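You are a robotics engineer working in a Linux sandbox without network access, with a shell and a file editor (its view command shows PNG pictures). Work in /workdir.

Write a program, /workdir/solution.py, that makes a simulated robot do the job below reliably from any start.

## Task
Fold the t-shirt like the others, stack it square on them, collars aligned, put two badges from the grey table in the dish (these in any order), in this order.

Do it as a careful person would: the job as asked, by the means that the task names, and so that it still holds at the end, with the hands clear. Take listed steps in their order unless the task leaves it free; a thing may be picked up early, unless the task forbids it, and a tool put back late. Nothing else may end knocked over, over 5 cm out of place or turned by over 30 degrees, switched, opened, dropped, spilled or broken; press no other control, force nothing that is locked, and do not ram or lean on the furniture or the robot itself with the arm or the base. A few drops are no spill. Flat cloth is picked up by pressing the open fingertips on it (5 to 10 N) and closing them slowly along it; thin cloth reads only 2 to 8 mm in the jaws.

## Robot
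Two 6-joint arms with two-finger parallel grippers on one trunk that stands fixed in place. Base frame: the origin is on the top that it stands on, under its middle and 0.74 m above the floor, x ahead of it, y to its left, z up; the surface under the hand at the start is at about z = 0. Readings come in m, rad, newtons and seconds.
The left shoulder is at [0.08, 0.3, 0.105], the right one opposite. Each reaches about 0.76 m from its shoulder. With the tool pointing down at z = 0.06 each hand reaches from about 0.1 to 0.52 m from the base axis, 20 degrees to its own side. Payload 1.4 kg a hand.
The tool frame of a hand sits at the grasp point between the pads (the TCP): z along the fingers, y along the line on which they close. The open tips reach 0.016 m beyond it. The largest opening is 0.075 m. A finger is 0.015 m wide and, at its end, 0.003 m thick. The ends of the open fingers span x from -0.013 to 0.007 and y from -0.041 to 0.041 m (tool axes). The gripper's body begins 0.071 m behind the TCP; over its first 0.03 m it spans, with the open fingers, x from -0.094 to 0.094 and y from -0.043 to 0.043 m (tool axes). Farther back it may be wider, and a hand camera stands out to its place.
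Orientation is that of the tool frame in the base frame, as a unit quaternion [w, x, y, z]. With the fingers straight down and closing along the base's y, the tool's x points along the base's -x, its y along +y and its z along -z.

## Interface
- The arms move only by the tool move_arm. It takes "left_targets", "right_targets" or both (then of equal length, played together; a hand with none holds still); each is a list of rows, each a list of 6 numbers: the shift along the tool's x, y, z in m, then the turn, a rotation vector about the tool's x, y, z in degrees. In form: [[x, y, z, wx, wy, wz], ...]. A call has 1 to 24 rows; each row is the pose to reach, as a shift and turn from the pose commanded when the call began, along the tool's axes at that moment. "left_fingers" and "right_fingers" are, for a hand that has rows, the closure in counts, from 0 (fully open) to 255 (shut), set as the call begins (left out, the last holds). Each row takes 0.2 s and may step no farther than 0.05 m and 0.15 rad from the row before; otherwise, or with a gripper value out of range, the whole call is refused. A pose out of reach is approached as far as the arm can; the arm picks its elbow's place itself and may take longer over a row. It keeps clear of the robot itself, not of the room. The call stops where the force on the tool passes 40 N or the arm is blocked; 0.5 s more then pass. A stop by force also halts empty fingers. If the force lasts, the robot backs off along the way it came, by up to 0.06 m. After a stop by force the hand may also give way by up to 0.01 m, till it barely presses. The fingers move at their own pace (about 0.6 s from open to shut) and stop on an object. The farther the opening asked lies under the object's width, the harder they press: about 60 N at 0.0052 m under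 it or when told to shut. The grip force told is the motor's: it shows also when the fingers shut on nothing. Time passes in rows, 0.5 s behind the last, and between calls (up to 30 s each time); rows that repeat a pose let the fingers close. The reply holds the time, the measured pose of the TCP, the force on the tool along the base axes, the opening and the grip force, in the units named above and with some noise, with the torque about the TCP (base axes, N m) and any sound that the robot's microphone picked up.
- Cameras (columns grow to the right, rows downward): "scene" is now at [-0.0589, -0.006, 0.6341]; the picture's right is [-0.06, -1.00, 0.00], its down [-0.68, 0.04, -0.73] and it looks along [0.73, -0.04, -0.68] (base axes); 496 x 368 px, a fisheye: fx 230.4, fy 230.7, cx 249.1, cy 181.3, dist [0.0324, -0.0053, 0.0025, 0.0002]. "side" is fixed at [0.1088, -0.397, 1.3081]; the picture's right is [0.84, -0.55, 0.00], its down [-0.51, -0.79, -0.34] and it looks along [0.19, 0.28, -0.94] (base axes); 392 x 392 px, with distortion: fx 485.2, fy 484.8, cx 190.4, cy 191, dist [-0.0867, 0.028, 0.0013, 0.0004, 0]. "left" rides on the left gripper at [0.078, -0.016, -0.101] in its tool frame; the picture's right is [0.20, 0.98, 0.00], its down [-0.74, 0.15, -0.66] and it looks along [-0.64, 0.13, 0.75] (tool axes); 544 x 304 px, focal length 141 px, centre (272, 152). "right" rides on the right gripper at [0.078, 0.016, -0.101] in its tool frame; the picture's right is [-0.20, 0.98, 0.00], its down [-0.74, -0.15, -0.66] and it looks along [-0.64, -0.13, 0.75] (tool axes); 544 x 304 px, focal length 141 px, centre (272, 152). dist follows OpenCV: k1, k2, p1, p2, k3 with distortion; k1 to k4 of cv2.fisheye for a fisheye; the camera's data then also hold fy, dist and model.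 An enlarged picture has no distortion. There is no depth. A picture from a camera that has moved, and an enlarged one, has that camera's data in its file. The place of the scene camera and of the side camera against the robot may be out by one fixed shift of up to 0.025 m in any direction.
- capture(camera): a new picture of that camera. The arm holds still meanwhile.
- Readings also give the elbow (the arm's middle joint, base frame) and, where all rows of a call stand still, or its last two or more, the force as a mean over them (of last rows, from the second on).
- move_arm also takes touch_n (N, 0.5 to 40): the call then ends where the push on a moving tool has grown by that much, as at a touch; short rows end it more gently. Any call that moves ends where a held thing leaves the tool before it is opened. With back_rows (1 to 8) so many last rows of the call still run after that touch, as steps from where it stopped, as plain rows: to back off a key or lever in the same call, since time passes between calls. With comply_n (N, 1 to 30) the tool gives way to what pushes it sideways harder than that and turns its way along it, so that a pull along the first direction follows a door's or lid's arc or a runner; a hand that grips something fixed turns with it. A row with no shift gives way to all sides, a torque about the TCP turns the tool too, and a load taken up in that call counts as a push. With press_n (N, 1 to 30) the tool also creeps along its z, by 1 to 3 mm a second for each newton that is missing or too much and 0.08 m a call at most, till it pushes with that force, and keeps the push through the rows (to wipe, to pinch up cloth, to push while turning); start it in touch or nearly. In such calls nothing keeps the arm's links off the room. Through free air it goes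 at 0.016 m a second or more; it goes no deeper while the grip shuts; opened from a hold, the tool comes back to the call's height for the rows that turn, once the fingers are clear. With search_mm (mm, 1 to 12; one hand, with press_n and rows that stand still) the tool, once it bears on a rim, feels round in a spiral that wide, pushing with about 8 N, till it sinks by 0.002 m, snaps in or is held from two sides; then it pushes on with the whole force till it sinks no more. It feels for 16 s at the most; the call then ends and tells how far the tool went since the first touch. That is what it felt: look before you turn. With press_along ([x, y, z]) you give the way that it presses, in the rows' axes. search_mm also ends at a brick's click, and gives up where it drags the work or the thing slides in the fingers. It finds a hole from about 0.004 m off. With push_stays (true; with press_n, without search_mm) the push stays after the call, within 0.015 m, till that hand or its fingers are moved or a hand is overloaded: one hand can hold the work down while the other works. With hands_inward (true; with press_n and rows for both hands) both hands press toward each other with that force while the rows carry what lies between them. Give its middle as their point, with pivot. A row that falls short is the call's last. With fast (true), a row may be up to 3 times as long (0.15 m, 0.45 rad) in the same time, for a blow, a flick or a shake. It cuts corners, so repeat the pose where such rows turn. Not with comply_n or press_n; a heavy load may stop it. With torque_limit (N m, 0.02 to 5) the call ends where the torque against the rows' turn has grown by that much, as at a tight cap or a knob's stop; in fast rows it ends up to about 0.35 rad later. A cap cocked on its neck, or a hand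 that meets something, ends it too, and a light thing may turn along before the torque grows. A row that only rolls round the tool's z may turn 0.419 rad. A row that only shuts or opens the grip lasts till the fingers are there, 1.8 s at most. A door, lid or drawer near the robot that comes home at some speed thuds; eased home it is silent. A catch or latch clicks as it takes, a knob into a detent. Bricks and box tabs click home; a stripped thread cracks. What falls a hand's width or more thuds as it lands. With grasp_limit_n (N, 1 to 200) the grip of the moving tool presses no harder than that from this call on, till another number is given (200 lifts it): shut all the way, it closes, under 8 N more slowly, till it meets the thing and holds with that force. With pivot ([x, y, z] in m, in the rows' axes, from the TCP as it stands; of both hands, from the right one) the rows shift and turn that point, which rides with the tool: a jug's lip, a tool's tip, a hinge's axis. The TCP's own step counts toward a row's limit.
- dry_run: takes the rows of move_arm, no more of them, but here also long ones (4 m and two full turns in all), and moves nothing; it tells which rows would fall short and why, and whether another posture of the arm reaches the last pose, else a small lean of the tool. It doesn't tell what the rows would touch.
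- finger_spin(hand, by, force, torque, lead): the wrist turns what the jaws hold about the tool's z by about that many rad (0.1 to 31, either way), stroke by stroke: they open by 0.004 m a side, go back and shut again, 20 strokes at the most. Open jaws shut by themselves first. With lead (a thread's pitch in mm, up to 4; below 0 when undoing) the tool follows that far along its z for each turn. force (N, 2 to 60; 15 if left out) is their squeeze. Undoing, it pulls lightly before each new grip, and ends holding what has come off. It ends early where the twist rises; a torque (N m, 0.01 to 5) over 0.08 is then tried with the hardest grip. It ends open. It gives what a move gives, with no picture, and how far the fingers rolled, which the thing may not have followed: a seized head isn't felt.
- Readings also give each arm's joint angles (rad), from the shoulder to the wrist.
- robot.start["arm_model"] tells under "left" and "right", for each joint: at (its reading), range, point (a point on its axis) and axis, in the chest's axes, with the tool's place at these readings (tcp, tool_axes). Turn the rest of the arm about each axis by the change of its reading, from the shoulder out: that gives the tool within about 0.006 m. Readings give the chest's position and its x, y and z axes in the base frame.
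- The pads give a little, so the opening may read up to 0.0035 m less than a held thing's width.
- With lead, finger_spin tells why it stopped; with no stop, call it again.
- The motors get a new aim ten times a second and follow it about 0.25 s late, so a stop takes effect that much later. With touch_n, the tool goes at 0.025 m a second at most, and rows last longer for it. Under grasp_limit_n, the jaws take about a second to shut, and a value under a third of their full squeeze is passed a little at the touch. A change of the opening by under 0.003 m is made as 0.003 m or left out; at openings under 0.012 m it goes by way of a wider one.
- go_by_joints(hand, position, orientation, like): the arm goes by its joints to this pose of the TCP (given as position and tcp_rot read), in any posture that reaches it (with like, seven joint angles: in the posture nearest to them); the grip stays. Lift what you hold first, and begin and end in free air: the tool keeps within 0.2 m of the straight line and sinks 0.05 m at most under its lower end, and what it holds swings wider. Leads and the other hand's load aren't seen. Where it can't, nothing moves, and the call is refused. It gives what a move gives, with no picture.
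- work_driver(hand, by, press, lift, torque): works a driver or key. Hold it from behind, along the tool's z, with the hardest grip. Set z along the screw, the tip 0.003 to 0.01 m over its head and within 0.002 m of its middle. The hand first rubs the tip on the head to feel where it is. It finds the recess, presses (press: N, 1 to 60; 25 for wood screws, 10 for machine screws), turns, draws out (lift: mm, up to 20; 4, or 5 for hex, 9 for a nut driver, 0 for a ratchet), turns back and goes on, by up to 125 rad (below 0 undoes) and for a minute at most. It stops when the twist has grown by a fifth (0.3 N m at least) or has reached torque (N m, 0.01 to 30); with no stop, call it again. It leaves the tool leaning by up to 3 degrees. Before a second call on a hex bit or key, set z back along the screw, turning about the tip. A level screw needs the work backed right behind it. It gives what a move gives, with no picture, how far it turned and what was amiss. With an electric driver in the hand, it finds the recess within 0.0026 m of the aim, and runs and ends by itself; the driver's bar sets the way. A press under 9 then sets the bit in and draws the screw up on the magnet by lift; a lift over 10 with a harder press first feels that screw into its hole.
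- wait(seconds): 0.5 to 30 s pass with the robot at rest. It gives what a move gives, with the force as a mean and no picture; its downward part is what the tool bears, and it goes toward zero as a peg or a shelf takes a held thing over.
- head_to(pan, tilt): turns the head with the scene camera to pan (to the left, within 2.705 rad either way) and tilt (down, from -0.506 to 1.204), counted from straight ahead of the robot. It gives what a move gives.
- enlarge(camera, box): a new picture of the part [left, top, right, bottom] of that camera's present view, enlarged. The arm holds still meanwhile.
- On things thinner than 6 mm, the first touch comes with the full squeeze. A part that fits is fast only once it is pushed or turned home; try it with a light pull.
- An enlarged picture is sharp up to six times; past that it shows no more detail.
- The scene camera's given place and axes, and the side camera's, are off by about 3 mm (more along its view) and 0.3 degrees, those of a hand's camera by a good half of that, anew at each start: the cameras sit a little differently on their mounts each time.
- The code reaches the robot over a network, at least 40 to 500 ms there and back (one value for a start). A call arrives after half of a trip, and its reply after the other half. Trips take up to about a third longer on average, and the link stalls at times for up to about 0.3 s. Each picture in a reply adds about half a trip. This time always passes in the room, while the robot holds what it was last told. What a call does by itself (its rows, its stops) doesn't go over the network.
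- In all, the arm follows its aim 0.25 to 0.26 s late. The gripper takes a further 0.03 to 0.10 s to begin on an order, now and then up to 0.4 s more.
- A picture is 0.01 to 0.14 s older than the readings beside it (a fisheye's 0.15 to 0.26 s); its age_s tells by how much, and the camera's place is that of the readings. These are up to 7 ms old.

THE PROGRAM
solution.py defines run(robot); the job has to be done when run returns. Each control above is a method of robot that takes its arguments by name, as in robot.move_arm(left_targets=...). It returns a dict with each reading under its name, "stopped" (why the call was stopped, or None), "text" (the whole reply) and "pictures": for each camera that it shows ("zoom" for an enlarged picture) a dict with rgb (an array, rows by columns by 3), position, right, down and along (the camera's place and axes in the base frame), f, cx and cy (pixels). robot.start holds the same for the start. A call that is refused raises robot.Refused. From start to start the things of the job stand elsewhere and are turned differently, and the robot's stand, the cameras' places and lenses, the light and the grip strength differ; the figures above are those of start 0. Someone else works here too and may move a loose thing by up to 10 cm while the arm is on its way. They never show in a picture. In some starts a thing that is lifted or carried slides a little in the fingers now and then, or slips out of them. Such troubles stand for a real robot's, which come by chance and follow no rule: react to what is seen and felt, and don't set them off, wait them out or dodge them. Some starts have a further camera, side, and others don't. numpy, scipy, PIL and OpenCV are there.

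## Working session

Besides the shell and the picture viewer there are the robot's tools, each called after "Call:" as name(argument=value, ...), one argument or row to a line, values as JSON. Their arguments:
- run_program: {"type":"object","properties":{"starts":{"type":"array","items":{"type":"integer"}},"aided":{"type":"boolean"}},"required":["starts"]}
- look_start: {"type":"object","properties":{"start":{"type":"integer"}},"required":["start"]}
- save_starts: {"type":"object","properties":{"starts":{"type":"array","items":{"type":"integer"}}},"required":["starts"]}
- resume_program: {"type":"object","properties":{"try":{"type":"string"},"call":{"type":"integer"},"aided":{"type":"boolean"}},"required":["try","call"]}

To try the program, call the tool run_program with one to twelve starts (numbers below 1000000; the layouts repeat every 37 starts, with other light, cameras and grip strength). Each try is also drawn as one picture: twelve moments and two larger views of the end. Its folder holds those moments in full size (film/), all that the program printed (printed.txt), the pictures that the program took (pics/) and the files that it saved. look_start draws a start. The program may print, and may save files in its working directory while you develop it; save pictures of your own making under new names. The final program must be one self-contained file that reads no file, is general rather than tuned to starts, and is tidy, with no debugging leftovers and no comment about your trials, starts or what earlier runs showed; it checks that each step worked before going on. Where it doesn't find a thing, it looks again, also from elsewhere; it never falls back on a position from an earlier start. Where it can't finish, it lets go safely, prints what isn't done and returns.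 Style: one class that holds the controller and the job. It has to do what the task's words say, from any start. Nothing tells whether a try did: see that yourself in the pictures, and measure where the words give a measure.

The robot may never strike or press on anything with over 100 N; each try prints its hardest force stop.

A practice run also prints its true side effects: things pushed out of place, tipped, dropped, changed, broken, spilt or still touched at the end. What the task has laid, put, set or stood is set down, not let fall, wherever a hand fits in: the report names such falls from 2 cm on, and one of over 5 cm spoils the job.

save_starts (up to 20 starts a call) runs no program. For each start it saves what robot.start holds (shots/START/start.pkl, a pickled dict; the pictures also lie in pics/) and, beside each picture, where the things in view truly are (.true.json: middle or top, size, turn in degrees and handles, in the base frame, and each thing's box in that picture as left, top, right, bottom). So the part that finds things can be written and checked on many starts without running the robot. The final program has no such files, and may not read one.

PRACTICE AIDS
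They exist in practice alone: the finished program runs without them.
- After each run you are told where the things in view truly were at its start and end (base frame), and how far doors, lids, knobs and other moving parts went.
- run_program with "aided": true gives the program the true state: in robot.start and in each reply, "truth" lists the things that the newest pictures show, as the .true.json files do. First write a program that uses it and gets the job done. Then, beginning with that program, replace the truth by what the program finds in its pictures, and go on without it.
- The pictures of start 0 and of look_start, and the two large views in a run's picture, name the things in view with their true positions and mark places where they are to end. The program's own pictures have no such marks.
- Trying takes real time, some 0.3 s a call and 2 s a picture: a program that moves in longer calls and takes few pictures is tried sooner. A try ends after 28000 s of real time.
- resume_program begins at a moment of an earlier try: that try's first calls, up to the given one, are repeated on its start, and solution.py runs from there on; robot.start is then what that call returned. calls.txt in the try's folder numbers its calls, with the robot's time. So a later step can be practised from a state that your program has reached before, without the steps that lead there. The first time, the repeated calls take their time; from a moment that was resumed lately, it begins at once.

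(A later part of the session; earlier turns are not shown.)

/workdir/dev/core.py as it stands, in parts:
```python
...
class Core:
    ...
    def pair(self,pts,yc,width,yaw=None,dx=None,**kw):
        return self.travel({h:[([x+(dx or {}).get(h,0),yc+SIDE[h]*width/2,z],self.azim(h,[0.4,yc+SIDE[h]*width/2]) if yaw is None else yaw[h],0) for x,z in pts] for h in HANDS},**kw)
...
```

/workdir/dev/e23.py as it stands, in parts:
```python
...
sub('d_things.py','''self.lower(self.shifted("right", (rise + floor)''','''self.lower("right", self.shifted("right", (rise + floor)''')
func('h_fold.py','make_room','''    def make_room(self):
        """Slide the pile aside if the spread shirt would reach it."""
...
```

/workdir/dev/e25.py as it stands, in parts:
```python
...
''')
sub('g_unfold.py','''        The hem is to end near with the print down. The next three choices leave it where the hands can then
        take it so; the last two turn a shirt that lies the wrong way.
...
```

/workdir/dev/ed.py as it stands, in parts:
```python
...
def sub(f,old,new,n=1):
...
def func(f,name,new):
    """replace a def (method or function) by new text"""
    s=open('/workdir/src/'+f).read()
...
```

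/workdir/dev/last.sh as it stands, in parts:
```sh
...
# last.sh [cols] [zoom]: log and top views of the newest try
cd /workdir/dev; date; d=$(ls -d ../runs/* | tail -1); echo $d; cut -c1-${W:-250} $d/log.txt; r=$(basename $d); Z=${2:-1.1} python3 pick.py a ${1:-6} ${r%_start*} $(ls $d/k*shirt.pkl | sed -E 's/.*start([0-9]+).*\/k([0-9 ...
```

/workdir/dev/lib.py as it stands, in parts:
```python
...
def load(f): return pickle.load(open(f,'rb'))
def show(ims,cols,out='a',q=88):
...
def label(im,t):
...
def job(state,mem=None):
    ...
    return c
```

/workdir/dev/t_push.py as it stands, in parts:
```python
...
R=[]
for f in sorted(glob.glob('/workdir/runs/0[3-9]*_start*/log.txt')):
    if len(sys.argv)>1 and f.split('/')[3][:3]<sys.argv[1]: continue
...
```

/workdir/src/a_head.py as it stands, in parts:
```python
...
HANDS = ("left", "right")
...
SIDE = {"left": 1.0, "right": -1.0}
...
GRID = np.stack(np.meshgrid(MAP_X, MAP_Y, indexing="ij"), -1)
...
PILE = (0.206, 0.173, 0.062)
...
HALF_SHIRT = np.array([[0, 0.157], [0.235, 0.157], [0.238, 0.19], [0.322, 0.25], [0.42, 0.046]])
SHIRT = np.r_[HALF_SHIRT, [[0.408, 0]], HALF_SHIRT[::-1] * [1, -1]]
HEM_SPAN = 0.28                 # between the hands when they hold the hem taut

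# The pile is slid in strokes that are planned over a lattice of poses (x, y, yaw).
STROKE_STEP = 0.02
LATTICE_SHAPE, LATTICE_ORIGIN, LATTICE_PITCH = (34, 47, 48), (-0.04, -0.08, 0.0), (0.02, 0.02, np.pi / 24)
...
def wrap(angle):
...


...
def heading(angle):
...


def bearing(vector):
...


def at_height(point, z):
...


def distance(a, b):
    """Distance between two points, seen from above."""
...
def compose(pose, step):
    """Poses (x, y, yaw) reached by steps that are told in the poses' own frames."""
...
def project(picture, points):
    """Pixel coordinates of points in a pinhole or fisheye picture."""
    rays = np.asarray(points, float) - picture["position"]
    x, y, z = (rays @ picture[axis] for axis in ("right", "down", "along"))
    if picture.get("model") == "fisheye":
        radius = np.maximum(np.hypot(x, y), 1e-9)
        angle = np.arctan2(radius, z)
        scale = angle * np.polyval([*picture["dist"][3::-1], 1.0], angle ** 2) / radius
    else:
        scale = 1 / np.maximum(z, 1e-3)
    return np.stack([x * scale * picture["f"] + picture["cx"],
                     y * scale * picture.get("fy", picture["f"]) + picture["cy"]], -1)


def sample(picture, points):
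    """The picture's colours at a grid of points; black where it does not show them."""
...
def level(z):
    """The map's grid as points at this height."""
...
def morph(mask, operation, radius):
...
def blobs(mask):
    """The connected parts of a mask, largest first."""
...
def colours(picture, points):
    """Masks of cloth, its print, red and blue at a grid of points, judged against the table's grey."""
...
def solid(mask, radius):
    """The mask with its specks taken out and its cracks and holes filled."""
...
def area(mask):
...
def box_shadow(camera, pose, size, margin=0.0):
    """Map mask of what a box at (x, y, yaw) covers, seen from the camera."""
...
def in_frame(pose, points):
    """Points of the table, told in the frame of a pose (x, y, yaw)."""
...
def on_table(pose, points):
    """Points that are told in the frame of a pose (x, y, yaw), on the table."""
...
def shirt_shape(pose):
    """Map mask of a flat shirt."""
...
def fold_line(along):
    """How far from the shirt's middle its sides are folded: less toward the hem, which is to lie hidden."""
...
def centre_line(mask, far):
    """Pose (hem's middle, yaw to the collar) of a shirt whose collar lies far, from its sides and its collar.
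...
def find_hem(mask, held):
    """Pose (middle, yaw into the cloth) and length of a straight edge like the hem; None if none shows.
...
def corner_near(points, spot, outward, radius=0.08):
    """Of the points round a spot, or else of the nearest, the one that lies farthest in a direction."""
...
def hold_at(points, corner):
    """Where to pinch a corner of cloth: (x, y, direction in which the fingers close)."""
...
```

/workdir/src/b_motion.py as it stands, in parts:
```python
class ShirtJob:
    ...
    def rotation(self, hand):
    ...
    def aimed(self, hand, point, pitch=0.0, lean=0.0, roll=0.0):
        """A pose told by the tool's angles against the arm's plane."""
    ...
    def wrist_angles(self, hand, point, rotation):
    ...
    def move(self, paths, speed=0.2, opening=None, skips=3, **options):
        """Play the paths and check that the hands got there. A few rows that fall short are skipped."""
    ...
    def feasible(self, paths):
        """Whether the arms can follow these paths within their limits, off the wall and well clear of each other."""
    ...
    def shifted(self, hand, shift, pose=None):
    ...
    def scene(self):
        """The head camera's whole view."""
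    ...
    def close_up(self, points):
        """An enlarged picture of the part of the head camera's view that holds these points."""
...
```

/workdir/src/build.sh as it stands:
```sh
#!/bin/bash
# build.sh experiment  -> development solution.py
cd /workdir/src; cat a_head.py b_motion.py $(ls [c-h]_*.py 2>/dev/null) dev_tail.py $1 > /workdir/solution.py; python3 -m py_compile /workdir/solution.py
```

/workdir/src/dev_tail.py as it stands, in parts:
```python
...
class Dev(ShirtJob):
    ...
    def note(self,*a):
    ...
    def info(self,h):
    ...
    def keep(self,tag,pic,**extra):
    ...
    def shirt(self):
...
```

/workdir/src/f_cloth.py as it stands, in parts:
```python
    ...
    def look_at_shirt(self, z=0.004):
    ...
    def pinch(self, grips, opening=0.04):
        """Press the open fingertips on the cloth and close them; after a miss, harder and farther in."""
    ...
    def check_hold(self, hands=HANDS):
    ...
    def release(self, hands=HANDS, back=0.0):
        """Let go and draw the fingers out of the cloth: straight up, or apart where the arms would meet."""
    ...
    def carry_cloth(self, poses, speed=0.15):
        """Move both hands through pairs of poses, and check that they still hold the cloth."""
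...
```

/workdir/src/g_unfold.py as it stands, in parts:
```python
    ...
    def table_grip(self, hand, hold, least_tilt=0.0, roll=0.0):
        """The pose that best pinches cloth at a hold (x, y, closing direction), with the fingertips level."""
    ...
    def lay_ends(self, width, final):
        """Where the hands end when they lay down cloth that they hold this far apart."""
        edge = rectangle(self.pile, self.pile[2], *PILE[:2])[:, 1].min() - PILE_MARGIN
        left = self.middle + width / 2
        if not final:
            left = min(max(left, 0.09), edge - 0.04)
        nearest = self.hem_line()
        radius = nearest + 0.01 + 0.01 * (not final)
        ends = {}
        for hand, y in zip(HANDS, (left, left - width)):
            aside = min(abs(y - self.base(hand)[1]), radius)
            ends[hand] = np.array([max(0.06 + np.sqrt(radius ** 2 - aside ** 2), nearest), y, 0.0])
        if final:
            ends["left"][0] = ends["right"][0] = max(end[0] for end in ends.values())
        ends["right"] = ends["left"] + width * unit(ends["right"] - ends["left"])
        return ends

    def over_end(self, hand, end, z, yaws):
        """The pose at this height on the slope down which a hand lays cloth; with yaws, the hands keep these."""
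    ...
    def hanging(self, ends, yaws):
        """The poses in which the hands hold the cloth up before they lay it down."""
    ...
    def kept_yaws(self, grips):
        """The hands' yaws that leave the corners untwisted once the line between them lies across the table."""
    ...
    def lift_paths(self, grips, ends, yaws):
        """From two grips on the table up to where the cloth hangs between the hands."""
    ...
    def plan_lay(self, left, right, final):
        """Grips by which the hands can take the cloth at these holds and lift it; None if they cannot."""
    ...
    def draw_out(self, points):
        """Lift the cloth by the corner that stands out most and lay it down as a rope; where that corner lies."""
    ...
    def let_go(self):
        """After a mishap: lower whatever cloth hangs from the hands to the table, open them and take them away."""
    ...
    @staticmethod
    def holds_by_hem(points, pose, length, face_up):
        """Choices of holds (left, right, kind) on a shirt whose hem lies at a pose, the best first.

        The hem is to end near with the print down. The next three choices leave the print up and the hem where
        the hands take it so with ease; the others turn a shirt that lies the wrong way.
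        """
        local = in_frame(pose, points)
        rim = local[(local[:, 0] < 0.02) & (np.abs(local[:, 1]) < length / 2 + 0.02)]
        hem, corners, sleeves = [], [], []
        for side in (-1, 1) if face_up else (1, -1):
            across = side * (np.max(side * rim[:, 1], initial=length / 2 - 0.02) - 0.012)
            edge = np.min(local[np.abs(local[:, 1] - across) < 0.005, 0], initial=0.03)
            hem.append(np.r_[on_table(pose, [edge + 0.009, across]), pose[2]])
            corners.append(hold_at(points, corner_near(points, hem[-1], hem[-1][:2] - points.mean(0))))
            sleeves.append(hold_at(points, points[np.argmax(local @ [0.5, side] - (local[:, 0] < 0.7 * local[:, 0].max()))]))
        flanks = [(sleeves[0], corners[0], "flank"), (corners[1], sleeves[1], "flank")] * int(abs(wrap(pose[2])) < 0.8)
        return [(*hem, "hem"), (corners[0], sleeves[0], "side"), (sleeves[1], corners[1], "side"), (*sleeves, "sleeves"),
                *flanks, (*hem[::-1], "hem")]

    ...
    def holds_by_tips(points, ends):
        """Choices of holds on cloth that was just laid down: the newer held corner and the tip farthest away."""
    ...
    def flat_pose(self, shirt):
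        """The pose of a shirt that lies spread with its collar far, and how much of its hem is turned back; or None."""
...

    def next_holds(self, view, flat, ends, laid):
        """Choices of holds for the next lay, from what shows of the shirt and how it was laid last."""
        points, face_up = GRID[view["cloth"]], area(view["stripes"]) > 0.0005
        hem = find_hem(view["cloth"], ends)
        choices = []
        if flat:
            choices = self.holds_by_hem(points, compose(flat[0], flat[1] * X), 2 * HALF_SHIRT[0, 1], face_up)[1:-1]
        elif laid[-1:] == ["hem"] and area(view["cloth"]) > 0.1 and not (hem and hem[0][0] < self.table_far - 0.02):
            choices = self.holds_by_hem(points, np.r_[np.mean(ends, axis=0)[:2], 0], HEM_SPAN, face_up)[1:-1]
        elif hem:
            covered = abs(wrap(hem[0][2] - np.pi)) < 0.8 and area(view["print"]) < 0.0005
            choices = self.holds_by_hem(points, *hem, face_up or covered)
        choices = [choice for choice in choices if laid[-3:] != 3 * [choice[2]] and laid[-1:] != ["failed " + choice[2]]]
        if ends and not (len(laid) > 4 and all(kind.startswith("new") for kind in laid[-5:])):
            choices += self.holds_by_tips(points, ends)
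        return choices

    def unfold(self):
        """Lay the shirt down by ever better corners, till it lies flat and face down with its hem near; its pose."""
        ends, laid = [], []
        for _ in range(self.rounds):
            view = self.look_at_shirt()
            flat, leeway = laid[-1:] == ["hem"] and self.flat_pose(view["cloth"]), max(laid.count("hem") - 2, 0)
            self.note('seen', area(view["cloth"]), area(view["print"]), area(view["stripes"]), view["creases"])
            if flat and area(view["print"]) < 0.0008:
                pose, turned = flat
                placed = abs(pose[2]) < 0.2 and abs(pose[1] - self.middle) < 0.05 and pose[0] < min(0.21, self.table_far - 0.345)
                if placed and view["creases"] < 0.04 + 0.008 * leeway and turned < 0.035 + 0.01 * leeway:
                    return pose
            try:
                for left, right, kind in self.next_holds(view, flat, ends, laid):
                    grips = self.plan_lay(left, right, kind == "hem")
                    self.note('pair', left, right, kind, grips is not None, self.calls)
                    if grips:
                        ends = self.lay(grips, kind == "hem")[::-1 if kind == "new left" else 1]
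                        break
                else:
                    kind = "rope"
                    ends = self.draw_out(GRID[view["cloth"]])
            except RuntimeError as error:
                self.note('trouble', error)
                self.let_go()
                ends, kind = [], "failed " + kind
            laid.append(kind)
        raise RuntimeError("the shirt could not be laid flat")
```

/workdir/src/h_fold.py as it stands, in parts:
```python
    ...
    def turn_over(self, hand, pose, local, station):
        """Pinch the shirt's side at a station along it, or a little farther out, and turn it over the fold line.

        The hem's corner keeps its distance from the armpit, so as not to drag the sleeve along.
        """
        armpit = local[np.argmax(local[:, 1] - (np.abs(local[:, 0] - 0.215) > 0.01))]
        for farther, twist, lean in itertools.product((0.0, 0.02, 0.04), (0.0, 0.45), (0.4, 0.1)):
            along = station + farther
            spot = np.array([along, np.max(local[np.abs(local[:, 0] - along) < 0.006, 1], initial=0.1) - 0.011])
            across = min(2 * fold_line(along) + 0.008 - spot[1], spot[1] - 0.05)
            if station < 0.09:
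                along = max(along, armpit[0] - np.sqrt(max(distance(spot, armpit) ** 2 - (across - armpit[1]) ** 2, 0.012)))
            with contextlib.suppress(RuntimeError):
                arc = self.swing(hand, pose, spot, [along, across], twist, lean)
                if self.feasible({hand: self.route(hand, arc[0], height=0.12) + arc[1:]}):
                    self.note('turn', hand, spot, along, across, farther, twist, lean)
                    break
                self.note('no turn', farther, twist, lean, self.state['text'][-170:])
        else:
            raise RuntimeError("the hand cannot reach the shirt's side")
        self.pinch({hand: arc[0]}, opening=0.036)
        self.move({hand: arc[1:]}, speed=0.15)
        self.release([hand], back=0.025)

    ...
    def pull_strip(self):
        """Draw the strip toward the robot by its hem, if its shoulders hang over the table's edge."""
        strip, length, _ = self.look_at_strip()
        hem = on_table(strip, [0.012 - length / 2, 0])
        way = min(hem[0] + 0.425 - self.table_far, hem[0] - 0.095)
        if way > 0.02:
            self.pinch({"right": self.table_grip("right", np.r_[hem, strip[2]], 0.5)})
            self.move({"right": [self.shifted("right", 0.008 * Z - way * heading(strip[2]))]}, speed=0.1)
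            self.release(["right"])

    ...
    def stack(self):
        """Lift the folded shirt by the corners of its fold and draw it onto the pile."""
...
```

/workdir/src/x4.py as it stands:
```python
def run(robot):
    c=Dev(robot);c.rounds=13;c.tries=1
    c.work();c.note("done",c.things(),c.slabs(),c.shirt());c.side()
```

View /workdir/v/a.jpg

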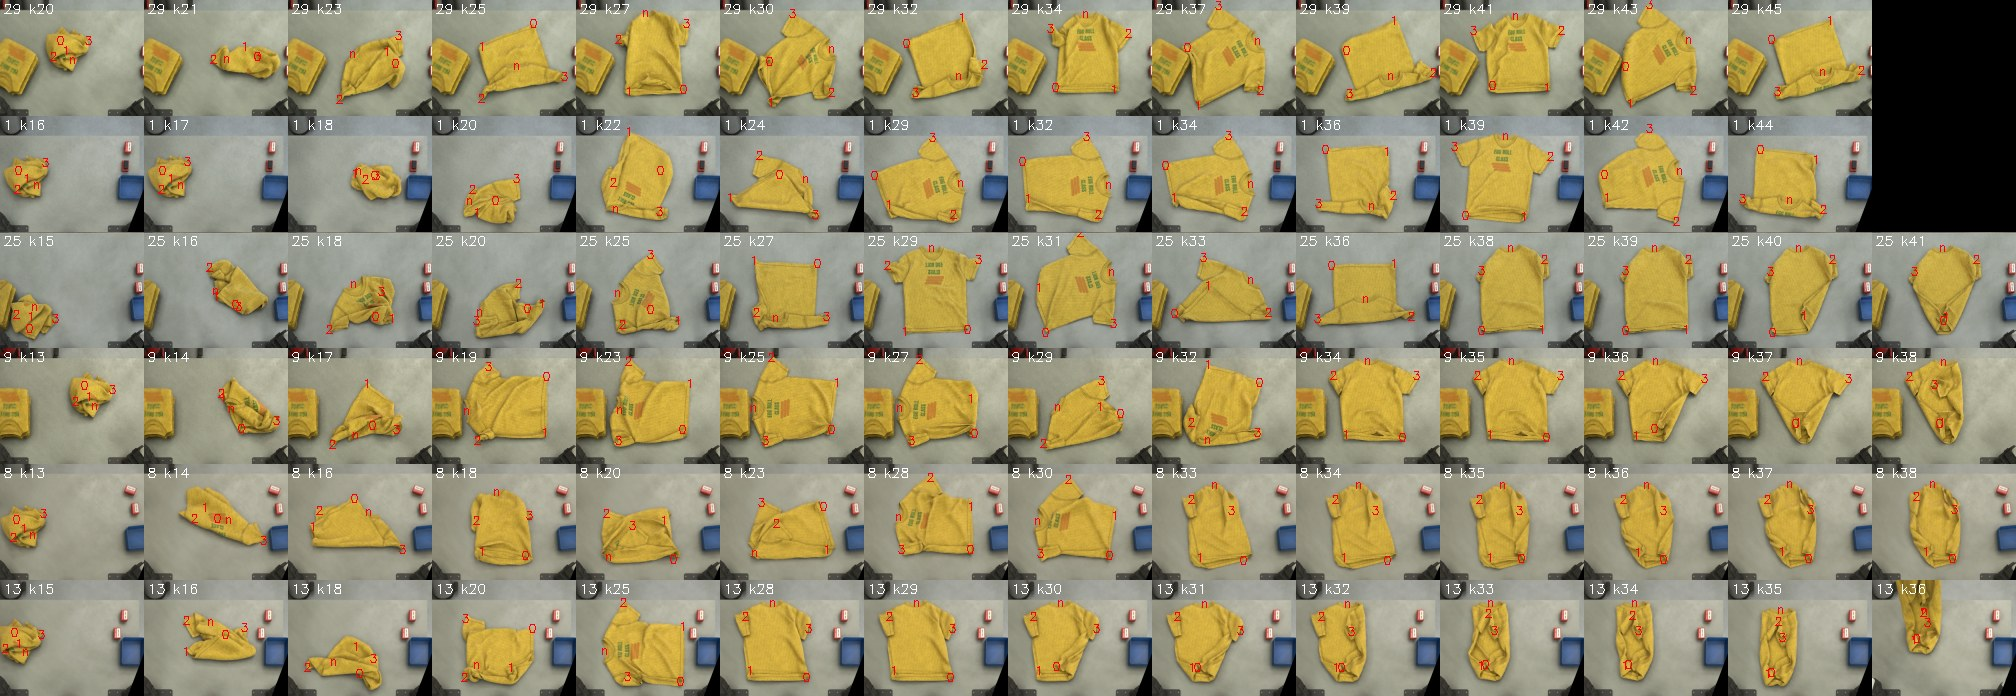

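```bash
cd /workdir/dev; cat lib.py ed.py; cat > t_sh.py <<'E'
from lib import *
import re
ims=[]
for d in sorted(glob.glob('/workdir/runs/04[4-7]_start*')+glob.glob('/workdir/runs/052_start*')):
    if not os.path.exists(d+'/log.txt'): continue
    log=open(d+'/log.txt').read()
    T=[float(m) for m in re.findall(r'\[ *(\d+)\|[^\]]*\] unfolded',log)]
    if not T: continue
    fs=sorted(glob.glob(d+'/k*shirt.pkl'),key=lambda f:int(os.path.basename(f)[1:].split('_')[0]))
    f=min(fs,key=lambda f:abs(load(f)[1]['time_s']-T[0]))
    pic,st,mem,_=load(f);j=job(mem,st) if 0 else None
    masks=S.colours(pic,S.level(0.004));cam=pic['position']-0.004*S.Z
    cloth=masks['cloth']&~S.box_shadow(cam,mem['pile'],(*S.PILE[:2],S.PILE[2]-0.004),S.PILE_MARGIN)
    cloth=S.blobs(S.solid(cloth&(S.GRID[...,0]<mem['table_far']+0.03),0.004))[0]
    pose=S.centre_line(cloth,mem['table_far'])
    along,across=np.moveaxis(S.in_frame(pose,S.GRID),-1,0)
    shape=S.shirt_shape(pose)&(S.GRID[...,0]<mem['table_far'])
    r=[]
    for s in (1,-1):
        z=shape&(along>0.3)&(s*across>0.08)&(s*across<0.165)
        r.append(S.area(z&~cloth)*1e4)
    Z=0.8;g=np.stack(np.meshgrid(np.arange(0.46,-0.02,-0.002/Z),np.arange(0.28,-0.28,-0.002/Z),indexing='ij'),-1)
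    p=S.on_table(pose,g)
    im=S.sample(pic,np.dstack([p,np.full(g.shape[:2],0.004)]));im=np.ascontiguousarray(np.clip(im*(150/max(np.median(im),40)),0,255).astype(np.uint8))
    cv2.polylines(im,[np.int32(np.c_[(0.28-S.SHIRT[:,1]),(0.46-S.SHIRT[:,0])]/0.002*Z)],True,(255,0,0),1)
    pk=re.findall(r'package \[.*?\] ([\d.]+) ([\d.]+) fill ([\d.]+)',log)
    im=label(im,d[-12:].replace('_start',':').split('/')[-1]+' %.0f %.0f'%tuple(r))
    if pk: cv2.putText(im,' '.join(pk[0]),(40,150),0,0.45,(0,0,0),1)
    ims.append(im)
show(ims,8,'a')
E
python3 t_sh.py
```

```text
import sys,pickle,glob,os,numpy as np,cv2,importlib.util
sp=importlib.util.spec_from_file_location('sol','/workdir/solution.py');S=importlib.util.module_from_spec(sp);sp.loader.exec_module(S)
def load(f): return pickle.load(open(f,'rb'))
def show(ims,cols,out='a',q=88):
    ims=[np.clip(i,0,255).astype(np.uint8) for i in ims];H=max(i.shape[0] for i in ims);W=max(i.shape[1] for i in ims)
    ims=[np.pad(i,((0,H-i.shape[0]),(0,W-i.shape[1]),(0,0))) for i in ims]
    while len(ims)%cols: ims.append(ims[0]*0)
    cv2.imwrite('/workdir/v/%s.jpg'%out,np.vstack([np.hstack(ims[i:i+cols]) for i in range(0,len(ims),cols)])[:,:,::-1],[1,q])
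def label(im,t):
    im=np.ascontiguousarray(np.clip(im,0,255).astype(np.uint8));cv2.putText(im,str(t),(3,13),0,0.45,(255,255,255));return im
def job(state,mem=None):
    class R: start=state;Refused=KeyError
    c=S.ShirtJob(R);c.note=lambda *a:None;c.keep=lambda t,p,**k:p
    if mem: c.__dict__.update(mem)
    return c
import re
def sub(f,old,new,n=1):
    s=open('/workdir/src/'+f).read();assert old in s,(f,old[:60]);open('/workdir/src/'+f,'w').write(s.replace(old,new) if n==0 else s.replace(old,new,n))
def func(f,name,new):
    """replace a def (method or function) by new text"""
    s=open('/workdir/src/'+f).read()
    m=re.search(r'^( *)(@staticmethod\n *)?def %s\(.*?(?=^\1(?:def |@)|\Z)'%name,s,re.S|re.M);assert m,name
    old=m.group(0);tail=old[len(old.rstrip('\n')):]
    open('/workdir/src/'+f,'w').write(s[:m.start()]+(new.strip('\n')+tail if new else '')+s[m.end():])
```

View /workdir/v/a.jpg

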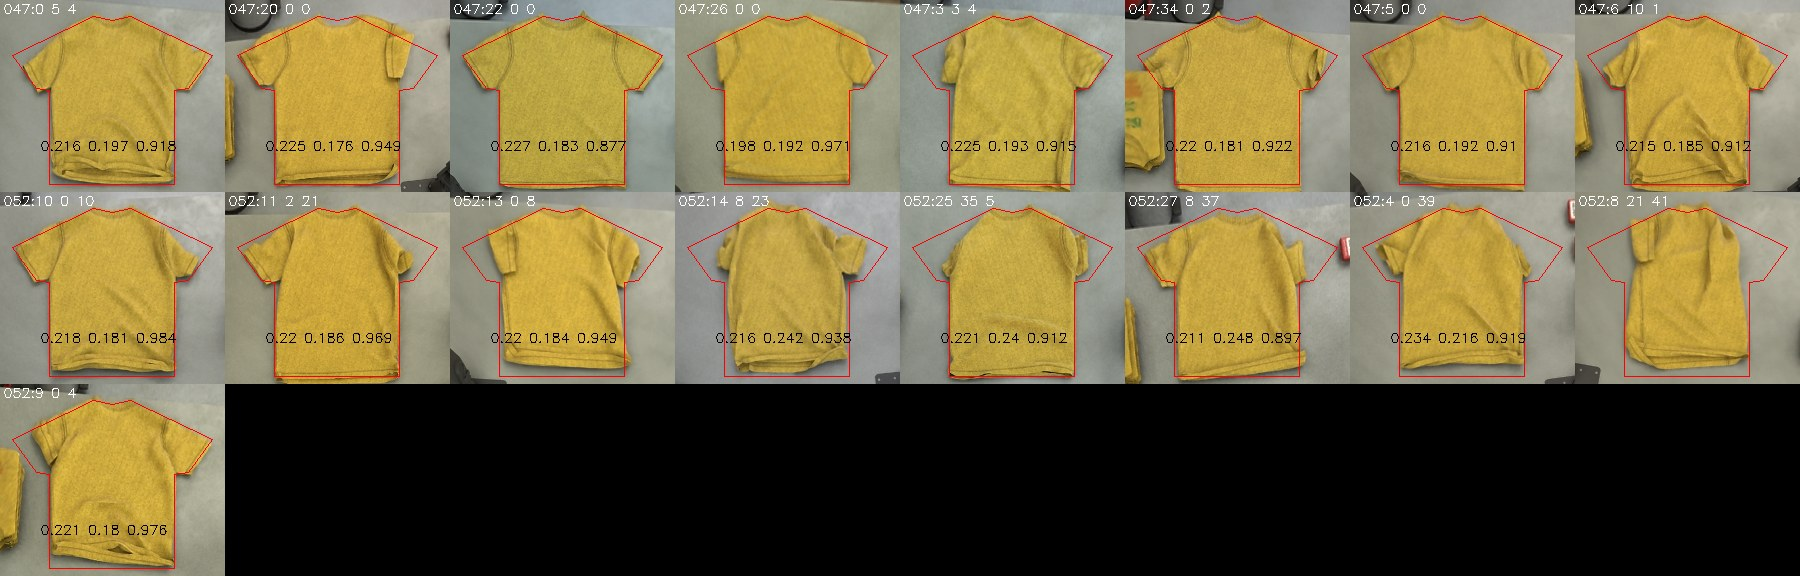

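```bash
cd /workdir/dev; cp -r ../src ../src_052; cat > e1.py <<'E'
from ed import *
func('g_unfold.py','sag','''
    def look_at_hanging(self):
        """How far the upper edge of the cloth sags between the hands, and whether its print faces the robot."""
        left, right = (point + 0.012 * rotation[:, 2] for point, rotation in map(self.pose, HANDS))
        drops = np.arange(-0.05, 0.42, 0.003)
        points = np.linspace(left, right, 100) - drops[:, None, None] * Z
        masks = colours(self.keep('hang', self.close_up(np.r_[points[0], points[-1]])), points)
        parts = blobs(morph(masks["cloth"], cv2.MORPH_OPEN, 0.004))
        if not parts:
            raise RuntimeError("no cloth hangs between the hands")
        sag = np.percentile(drops[np.argmax(parts[0][:, 25:75], axis=0)], 90)
        return max(float(sag), 0.0), (masks["print"] & parts[0] & (drops > 0.2)[:, None]).sum() > 100
''')
func('g_unfold.py','lay','''
    def hold_up(self, grips, yaws):
        """Lift the cloth by two grips and draw it taut; the hands' distance, and whether the print faces the robot."""
        self.pinch(grips)
        width = max(distance(*map(self.position, HANDS)), HEM_SPAN * bool(yaws))
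        self.note('yaws', yaws, [self.wrist_angles(hand, *grips[hand]).round(2).tolist() for hand in HANDS])
        self.move(self.lift_paths({hand: self.pose(hand) for hand in HANDS}, self.lay_ends(width, yaws), yaws), speed=0.24)
        for _ in range(4):
            self.check_hold()
            sag, facing = self.look_at_hanging()
            taut = min(width + 0.65 * sag, 0.295 if yaws else 0.45)
            self.note('sag', width, sag, taut, facing)
            if taut < width + (0.008 if yaws else 0.02):
                break
            width = taut
            self.carry_cloth([self.hanging(self.lay_ends(width, yaws), yaws)])
        return width, facing

    def lay_down(self, width, yaws):
        """Lay the hanging cloth down toward the robot; where the hands end."""
        ends = self.lay_ends(width, yaws)
        for _ in range(8):
            path = [{hand: self.over_end(hand, ends[hand], z, yaws) for hand in HANDS} for z in (0.47, 0.38, 0.11, 0.05, 0.032)]
            if self.feasible({hand: [pair[hand] for pair in path] for hand in HANDS}):
                break
            self.note('no end', self.state['text'][-200:])
            ends = {hand: end + 0.012 * X for hand, end in ends.items()}
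        self.carry_cloth(path, speed=0.2)
        self.note('laid', self.info('left'), self.info('right'))
        self.release()
        return list(ends.values())

    def lay_sideways(self, width):
        """Lay the hanging hem down from near to far, where the hands can swap its corners; where the hands end."""
        path = []
        for x, y, z, turn, pitch in SIDEWAYS:
            path.append({hand: self.aimed(hand, np.array([x, self.middle + y, z]) + SIDE[hand] * width / 2 * heading(turn + np.pi / 2),
                                          pitch, 0.0, 0.6 * (hand == "right")) for hand in HANDS})
        self.note('sideways', self.feasible({hand: [pair[hand] for pair in path] for hand in HANDS}), self.state['text'][-200:])
        self.carry_cloth(path, speed=0.2)
        self.release()
        return [point for point, _ in path[-1].values()]

    def lay(self, grips, kind, may_swap):
        """Lift the cloth and lay it down again: sideways, if it hangs by the hem and faces the wrong way."""
        yaws = self.kept_yaws(grips) if kind == "hem" else None
        width, facing = self.hold_up(grips, yaws)
        if yaws and may_swap and not facing:
            return self.lay_sideways(width), "swap"
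        return self.lay_down(width, yaws)[::-1 if kind == "new left" else 1], kind
''')
sub('g_unfold.py','radius = nearest + 0.01 + 0.01 * (not final)','radius = nearest + (0.01 if final else 0.02)')
sub('a_head.py','''
# The pile is slid''','''# How the hem is laid down sideways: x, y and height of its middle, its turn, and the hands' pitch.
SIDEWAYS = ((0.41, -0.03, 0.46, 0.6, 0.9), (0.35, -0.07, 0.34, 1.1, 0.8), (0.33, -0.07, 0.2, 1.35, 0.6),
            (0.33, 0.02, 0.09, 1.55, 0.4), (0.33, 0.09, 0.034, 1.62, 0.3))

# The pile is slid''')
func('g_unfold.py','holds_by_hem','''
    @staticmethod
    def holds_by_hem(points, pose, length, face_up):
        """Choices of holds (left, right, kind) on a shirt whose hem lies at a pose, the best first.

        The first lays the hem near with the print down. The others bring it to where the hands take it so.
        """
        local = in_frame(pose, points)
        rim = local[(local[:, 0] < 0.02) & (np.abs(local[:, 1]) < length / 2 + 0.02)]
        hem, corners, sleeves = [], [], []
        for side in (-1, 1) if face_up else (1, -1):
            across = side * (np.max(side * rim[:, 1], initial=length / 2 - 0.02) - 0.012)
            edge = np.min(local[np.abs(local[:, 1] - across) < 0.005, 0], initial=0.03)
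            hem.append(np.r_[on_table(pose, [edge + 0.009, across]), pose[2]])
            corners.append(hold_at(points, corner_near(points, hem[-1], hem[-1][:2] - points.mean(0))))
            sleeves.append(hold_at(points, points[np.argmax(local @ [0.5, side] - (local[:, 0] < 0.7 * local[:, 0].max()))]))
        return [(*hem, "hem"), (*hem[::-1], "hem"), (*sleeves, "sleeves"),
                (corners[0], sleeves[0], "side"), (sleeves[1], corners[1], "side"), (*sleeves[::-1], "sleeves")]
''')
func('g_unfold.py','next_holds','''
    def tucked(self, shirt, pose):
        """The area that is missing at the worse shoulder of the flat shirt."""
        along, across = np.moveaxis(in_frame(pose, GRID), -1, 0)
        missing = shirt_shape(pose) & ~shirt & (along > 0.3) & (GRID[..., 0] < self.table_far)
        return max(area(missing & (np.abs(side * across - 0.122) < 0.042)) for side in SIDE.values())

    def spread_sleeves(self, shirt, pose):
        """Pinch both cuffs and draw them apart, to bring out a shoulder that lies tucked under."""
        grips, shifts = {}, {}
        for hand in HANDS:
            local = in_frame(pose, GRID[shirt]) * [1, SIDE[hand]]
            outward = local @ [0.15, 1] - (local[:, 0] < 0.19)
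            cuff = local[outward > outward.max() - 0.018].mean(0)
            along = np.clip(cuff[0] + 0.03, 0.27, 0.315)
            goal = [along, np.interp(along, *HALF_SHIRT[2:4].T) - 0.005]
            self.note('cuff', hand, cuff, goal)
            cuff, goal = on_table(pose, np.array([cuff, goal]) * [1, SIDE[hand]])
            grips[hand] = self.table_grip(hand, np.r_[cuff, pose[2]], 0.0, -SIDE[hand] * np.pi / 2)
            shifts[hand] = at_height(goal - cuff, 0.01)
        self.pinch(grips, opening=0.032)
        self.move({hand: [self.shifted(hand, 0.2 * shifts[hand] + 0.012 * Z), self.shifted(hand, shifts[hand])]
                   for hand in HANDS}, speed=0.06)
        self.note('spread', self.info('left'), self.info('right'))
        self.release()

    def look_at_laid(self):
        """The view and the flat pose of a shirt that was laid by its hem, after its shoulders are brought out."""
        for remaining in 2, 1, 0:
            view = self.look_at_shirt()
            flat = self.flat_pose(view["cloth"])
            self.note('tucked', flat and self.tucked(view["cloth"], flat[0]) * 1e4)
            if not (remaining and flat and area(view["print"]) < 0.0008 and self.tucked(view["cloth"], flat[0]) > 0.0012):
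                break
            try:
                self.spread_sleeves(view["cloth"], flat[0])
            except RuntimeError as error:
                self.note('trouble', error)
                self.let_go()
        return view, flat

    def next_holds(self, view, flat, ends, laid):
        """Choices of holds for the next lay, from what shows of the shirt and how it was laid last."""
        points, face_up = GRID[view["cloth"]], area(view["stripes"]) > 0.0005
        hem = find_hem(view["cloth"], ends)
        choices = []
        if flat:
            choices = self.holds_by_hem(points, compose(flat[0], flat[1] * X), 2 * HALF_SHIRT[0, 1], face_up)[2:]
        elif laid[-1:] == ["swap"]:
            edge = np.r_[np.mean(ends, axis=0)[:2], bearing(ends[0] - ends[1]) + np.pi / 2]
            choices = self.holds_by_hem(points, edge, HEM_SPAN, False)
        elif laid[-1:] == ["hem"] and area(view["cloth"]) > 0.1 and not (hem and hem[0][0] < self.table_far - 0.02):
            choices = self.holds_by_hem(points, np.r_[np.mean(ends, axis=0)[:2], 0], HEM_SPAN, face_up)[2:]
        elif hem:
            covered = abs(wrap(hem[0][2] - np.pi)) < 0.8 and area(view["print"]) < 0.0005
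            choices = self.holds_by_hem(points, *hem, face_up or covered)
        choices = [choice for choice in choices if laid[-2:] != 2 * [choice[2]] and laid[-1:] != ["failed " + choice[2]]]
        if ends and not (len(laid) > 4 and all(kind.startswith("new") for kind in laid[-5:])):
            choices += self.holds_by_tips(points, ends)
        return choices
''')
func('g_unfold.py','unfold','''
    def unfold(self):
        """Lay the shirt down by ever better corners, till it lies flat and face down with its hem near; its pose."""
        ends, laid = [], []
        for _ in range(self.rounds):
            view, flat = self.look_at_laid() if laid[-1:] == ["hem"] else (self.look_at_shirt(), None)
            self.note('seen', area(view["cloth"]), area(view["print"]), area(view["stripes"]), view["creases"])
            if flat and area(view["print"]) < 0.0008:
                (pose, turned), leeway = flat, max(laid.count("hem") - 2, 0)
                placed = abs(pose[2]) < 0.2 and abs(pose[1] - self.middle) < 0.05 and pose[0] < min(0.21, self.table_far - 0.345)
                if (placed and view["creases"] < 0.045 + 0.008 * leeway and turned < 0.035 + 0.01 * leeway
                        and self.tucked(view["cloth"], pose) < 0.0018):
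                    return pose
            kind = "rope"
            try:
                for left, right, kind in self.next_holds(view, flat, ends, laid):
                    grips = self.plan_lay(left, right, kind == "hem")
                    self.note('pair', left, right, kind, grips is not None, self.calls)
                    if grips:
                        ends, kind = self.lay(grips, kind, laid[-1:] != ["swap"])
                        break
                else:
                    kind = "rope"
                    ends = self.draw_out(GRID[view["cloth"]])
            except RuntimeError as error:
                self.note('trouble', error)
                self.let_go()
                ends, kind = [], "failed " + kind
            laid.append(kind)
        raise RuntimeError("the shirt could not be laid flat")
''')
sub('h_fold.py','''            across = min(2 * fold_line(along) + 0.008 - spot[1], spot[1] - 0.05)
            if station < 0.09:
                along = max(along, armpit[0] - np.sqrt(max(distance(spot, armpit) ** 2 - (across - armpit[1]) ** 2, 0.012)))
''','''            across = min(2 * fold_line(along) + 0.008 - spot[1], spot[1] - 0.05)
            if station < 0.09 and spot[1] > 0.115:
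                normal = heading(bearing(armpit - [hem, 0.066]) + np.pi / 2)[:2]
                along, across = spot - 2 * max((spot - armpit) @ normal, 0.028) * normal
''')
sub('h_fold.py','''        The hem's corner keeps its distance from the armpit, so as not to drag the sleeve along.
        """
''','''        The hem's corner is turned over a line that runs to the armpit, so as not to drag the sleeve along.
        """
        hem = np.percentile(local[:, 0], 1)
''')
E
python3 e1.py; cd ../src; ./build.sh x4.py; cd ../dev; cat > t_hp.py <<'E'
from lib import *
import re
# print test on all hanging pictures of hem lays
for d in sorted(glob.glob('/workdir/runs/052_start*')+glob.glob('/workdir/runs/047_start*')):
    log=open(d+'/log.txt').read()
    fs=sorted(glob.glob(d+'/k*.pkl'),key=lambda f:int(os.path.basename(f)[1:].split('_')[0]))
    tt=[(f,load(f)[1]['time_s']) for f in fs if 'shirt' in f or 'hang' in f]
    for t in [float(m) for m in re.findall(r'\[ *(\d+)\|[^\]]*\] pair .* hem True',log)]:
        i=min(range(len(tt)),key=lambda i:abs(tt[i][1]-t))
        j=next((j for j in range(i+1,len(tt)) if 'shirt' in tt[j][0]),None)
        if j is None or j==i+1: continue
        pic,st,mem,_=load(tt[j-1][0]);c=job(st,mem)
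        left,right=(p+0.012*r[:,2] for p,r in map(c.pose,S.HANDS));drops=np.arange(-0.05,0.42,0.003)
        m=S.colours(pic,np.linspace(left,right,100)-drops[:,None,None]*S.Z);part=S.blobs(S.morph(m['cloth'],cv2.MORPH_OPEN,0.004))[0]&(drops>0.2)[:,None]
        after=S.colours(load(tt[j][0])[0],S.level(0.004));near=np.abs(S.GRID[...,1]-mem['middle'])<0.12
        print(d[-11:],os.path.basename(tt[j-1][0])[:3],(m['stripes']&part).sum(),(m['letters']&part).sum(),'after',round(S.area(after['print']&near)*1e4),end=' | ')
E
python3 t_hp.py
```

```text
/047_start0 k22 370 321 after 0 | 047_start18 k35 371 297 after 0 | 047_start20 k34 376 365 after 0 | 047_start21 k26 0 0 after 63 | 047_start21 k39 0 0 after 62 | 047_start22 k30 391 319 after 0 | 047_start26 k28 0 0 after 58 | 047_start26 k40 288 353 after 0 | /047_start3 k33 0 0 after 63 | /047_start3 k38 269 333 after 0 | 047_start34 k18 0 0 after 63 | 047_start34 k28 251 386 after 0 | /047_start5 k17 0 0 after 58 | /047_start5 k21 0 0 after 57 | /047_start5 k32 0 0 after 13 | /047_start5 k38 374 391 after 0 | /047_start6 k22 384 386 after 0 | /047_start7 k28 432 358 after 0 | /052_start1 k38 0 0 after 60 | 052_start10 k19 407 439 after 0 | 052_start11 k19 365 352 after 0 | 052_start13 k27 376 372 after 0 | 052_start14 k22 141 166 after 0 | 052_start25 k19 0 0 after 0 | 052_start25 k28 0 0 after 62 | 052_start25 k37 365 377 after 0 | 052_start27 k15 251 283 after 0 | 052_start29 k26 319 297 after 0 | 052_start29 k33 0 0 after 61 | 052_start29 k40 0 0 after 58 | /052_start4 k21 370 327 after 0 | /052_start8 k32 341 226 after 0 | /052_start9 k33 408 414 after 0 | 
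```

```bash
cd /workdir/dev; cat > mres.py <<'E'
#!/usr/bin/env python3
# mres.py run:start:k 'code' [run:start:k 'code' ...] : one solution that goes on from several kept moments (told apart by time)
import sys,glob,pickle,subprocess,numpy as np
out='from numpy import array\n';names=[]
for n,(a,code) in enumerate(zip(sys.argv[1::2],sys.argv[2::2])):
    run,s,k=a.split(':')
    _,st,mem,_=pickle.load(open(glob.glob('/workdir/runs/%s_start%s/k%02d_*.pkl'%(run,s,int(k)))[0],'rb'))
    mem={a:(b if not isinstance(b,np.generic) else b.item()) for a,b in mem.items() if a not in('overview','rounds','tries')}
    out+='def case%d(c):\n    c.__dict__.update(%r);c.rounds=3;c.tries=1;c.scene()\n%s\n'%(n,mem,'\n'.join('    '+l for l in code.split('\n')))
    names.append('(%r,case%d)'%(st['time_s'],n));print(a,st['time_s'])
out+='def run(robot):\n    c=Dev(robot)\n    try: min([%s],key=lambda q:abs(q[0]-c.state["time_s"]))[1](c)\n    except RuntimeError as e: c.note("failed",e)\n'%','.join(names)
open('/workdir/src/xr.py','w').write(out)
subprocess.run(['/workdir/src/build.sh','xr.py'])
E
grep -E "seen|pair" ../runs/047_start34/log.txt | cut -c1-120 | head -12; grep -E "seen|pair" ../runs/047_start5/log.txt | cut -c1-120| head -12; ls ../runs/047_start34/k1*.pkl ../runs/047_start5/k1*.pkl
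```

```text
[   13|   15| 14] pile seen [0.267, 0.235, 0.021] 1.0 [(0.264, 0.237, -0.02), (0.256, 0.229, 0.02), (0.264, 0.234, 0.0)]
[   13|   16| 15] pile seen [0.267, 0.235, 0.02] 1.0 [(0.264, 0.237, -0.02), (0.256, 0.229, 0.02), (0.264, 0.234, 0.0)]
[   13|   17| 16] pile seen [0.267, 0.235, 0.021] 1.0 [(0.264, 0.237, -0.02), (0.256, 0.229, 0.02), (0.264, 0.234, 0.0)]
[   13|   22| 20] seen 0.03 0.001 0.001 0.09399999678134918
[   37|  132| 31] seen 0.07 0.003 0.003 0.023000000044703484
[   37|  132| 32] pair [0.476, 0.089, 2.327] [0.27, -0.302, 0.016] new left True 32
[   62|  291| 47] seen 0.089 0.0 0.0 0.024000000208616257
[   62|  292| 48] pair [0.142, 0.106, 3.165] [0.396, 0.043, 1.963] new right True 48
[   95|  560| 67] seen 0.098 0.006 0.003 0.04899999871850014
[   95|  560| 68] pair [0.516, 0.043, 2.06] [0.248, -0.205, 0.142] new left True 68
[  117|  708| 83] seen 0.111 0.0 0.0 0.028999999165534973
[  117|  709| 84] pair [0.405, 0.134, 3.569] [0.523, -0.115, 3.569] hem True 84
[   18|   21| 17] pile seen [0.349, 0.63, 0.4] 0.975 []
[   27|   28| 21] pile seen [0.349, 0.631, 0.4] 0.975 []
[   68|   76| 56] seen 0.031 0.001 0.001 0.10000000149011612
[   90|  180| 67] seen 0.041 0.0 0.0 0.04899999871850014
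[   90|  181| 68] pair [0.346, 0.098, 2.96] [0.258, -0.2, -0.538] new left True 68
[  122|  425| 83] seen 0.083 0.0 0.0 0.032999999821186066
[  122|  426| 85] pair [0.463, 0.085, 2.882] [0.406, -0.113, 2.882] hem True 85
[  145|  561|100] seen 0.11 0.006 0.003 0.04100000113248825
[  145|  565|103] pair [0.419, -0.092, 0.959] [0.162, -0.031, -1.109] side True 103
[  172|  751|118] seen 0.084 0.0 0.0 0.03099999949336052
[  172|  752|119] pair [0.417, 0.217, 3.458] [0.481, 0.007, 3.458] hem True 119
[  195|  880|134] seen 0.122 0.006 0.003 0.04600000008940697
../runs/047_start34/k10_hang.pkl
../runs/047_start34/k11_shirt.pkl
../runs/047_start34/k12_hang.pkl
../runs/047_start34/k13_hang.pkl
../runs/047_start34/k14_hang.pkl
../runs/047_start34/k15_shirt.pkl
../runs/047_start34/k16_hang.pkl
../runs/047_start34/k17_shirt.pkl
../runs/047_start34/k18_hang.pkl
../runs/047_start34/k19_shirt.pkl
../runs/047_start5/k10_things.pkl
../runs/047_start5/k11_carried.pkl
../runs/047_start5/k12_things.pkl
../runs/047_start5/k13_shirt.pkl
../runs/047_start5/k14_shirt.pkl
../runs/047_start5/k15_hang.pkl
../runs/047_start5/k16_shirt.pkl
../runs/047_start5/k17_hang.pkl
../runs/047_start5/k18_shirt.pkl
../runs/047_start5/k19_hang.pkl
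```

```bash
cd /workdir/dev; python3 mres.py 052:27:16 'view,flat=c.look_at_laid()
if flat: c.fold_sides(flat[0]);c.look_at_strip()' 047:5:16 'c.unfold()'
```

```text
052:27:16 135.6
047:5:16 122.0
```

Call:
resume_program(
  try="052_start27",
  call=82,
  aided=true,
)

```text
start 27: the program ran to its end; ended at 244 s after 73 calls; force stops 0; side effects: shirt pile was pushed out of place; picture: runs/053_start27/film.png
truly, at the start (base frame, m): yellow t-shirt middle [0.38, -0.082, 0.022], its own corners (two of the hem, then the upper outer ends) [[0.435, -0.073, 0.003], [0.375, -0.086, 0.002], [0.366, -0.013, 0.001], [0.391, -0.204, 0.001]], the middle of its top edge [0.326, -0.103, 0.002], 22% lying open; badge middle [0.471, -0.35, 0.008], turned 2.0 degrees; badge dish top [0.086, -0.507, 0.004], turned -146.0 degrees; badge middle [0.49, -0.513, 0.008], turned 94.0 degrees; dish middle [0.086, -0.507, 0.015], turned -146.0 degrees; folded yellow t-shirt middle [0.277, 0.16, 0.052], turned 122.0 degrees; folded yellow t-shirt middle [0.276, 0.157, 0.031], turned 124.0 degrees; folded yellow t-shirt middle [0.277, 0.165, 0.01], turned 121.0 degrees
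truly, at the end (base frame, m): yellow t-shirt middle [0.47, -0.085, 0.007], its own corners (two of the hem, then the upper outer ends) [[0.354, -0.121, 0.006], [0.306, -0.034, 0.011], [0.555, -0.132, 0.031], [0.576, -0.083, 0.018]], the middle of its top edge [0.613, -0.095, -0.058], 44% lying open; badge middle [0.471, -0.35, 0.008], turned 2.0 degrees; badge dish top [0.086, -0.507, 0.004], turned -146.0 degrees; badge middle [0.49, -0.513, 0.008], turned 94.0 degrees; folded yellow t-shirt middle [0.299, 0.289, 0.052], turned 86.0 degrees; folded yellow t-shirt middle [0.294, 0.288, 0.031], turned 87.0 degrees; folded yellow t-shirt middle [0.294, 0.288, 0.01], turned 86.0 degrees; dish middle [0.086, -0.507, 0.015], turned -146.0 degrees
```

Call:
resume_program(
  try="047_start5",
  call=83,
  aided=true,
)

```text
start 5: the program ran to its end; ended at 202 s after 59 calls; force stops 0; side effects: badge dish was pushed out of place; picture: runs/054_start5/film.png
truly, at the start (base frame, m): yellow t-shirt middle [0.394, 0.239, 0.022], its own corners (two of the hem, then the upper outer ends) [[0.436, 0.276, 0.003], [0.392, 0.233, 0.002], [0.345, 0.289, 0.001], [0.47, 0.142, 0.002]], the middle of its top edge [0.361, 0.192, 0.002], 22% lying open; badge middle [0.267, -0.218, 0.008], turned 166.0 degrees; badge dish top [0.455, -0.06, 0.004], turned 78.0 degrees; badge middle [0.412, -0.285, 0.008], turned 138.0 degrees; dish middle [0.455, -0.06, 0.015], turned 78.0 degrees; folded yellow t-shirt middle [0.343, 0.626, 0.031], turned 114.0 degrees; folded yellow t-shirt middle [0.346, 0.629, 0.052], turned 113.0 degrees; folded yellow t-shirt middle [0.345, 0.632, 0.01], turned 111.0 degrees
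truly, at the end (base frame, m): yellow t-shirt middle [0.254, 0.098, 0.009], its own corners (two of the hem, then the upper outer ends) [[0.136, -0.101, 0.002], [0.328, -0.045, 0.005], [0.4, 0.252, 0.004], [0.234, 0.06, 0.001]], the middle of its top edge [0.203, 0.232, 0.022], 59% lying open; badge middle [0.495, -0.242, 0.008], turned 175.0 degrees; badge dish top [0.272, -0.315, 0.004], turned 85.0 degrees; badge middle [0.412, -0.285, 0.008], turned 138.0 degrees; dish middle [0.272, -0.315, 0.015], turned 85.0 degrees; folded yellow t-shirt middle [0.343, 0.626, 0.031], turned 114.0 degrees; folded yellow t-shirt middle [0.346, 0.629, 0.052], turned 113.0 degrees; folded yellow t-shirt middle [0.345, 0.632, 0.01], turned 111.0 degrees
```

```bash
cd /workdir; ls -dt runs/* | head -3
```

```text
runs/054_start5
runs/053_start27
runs/052_start1
```

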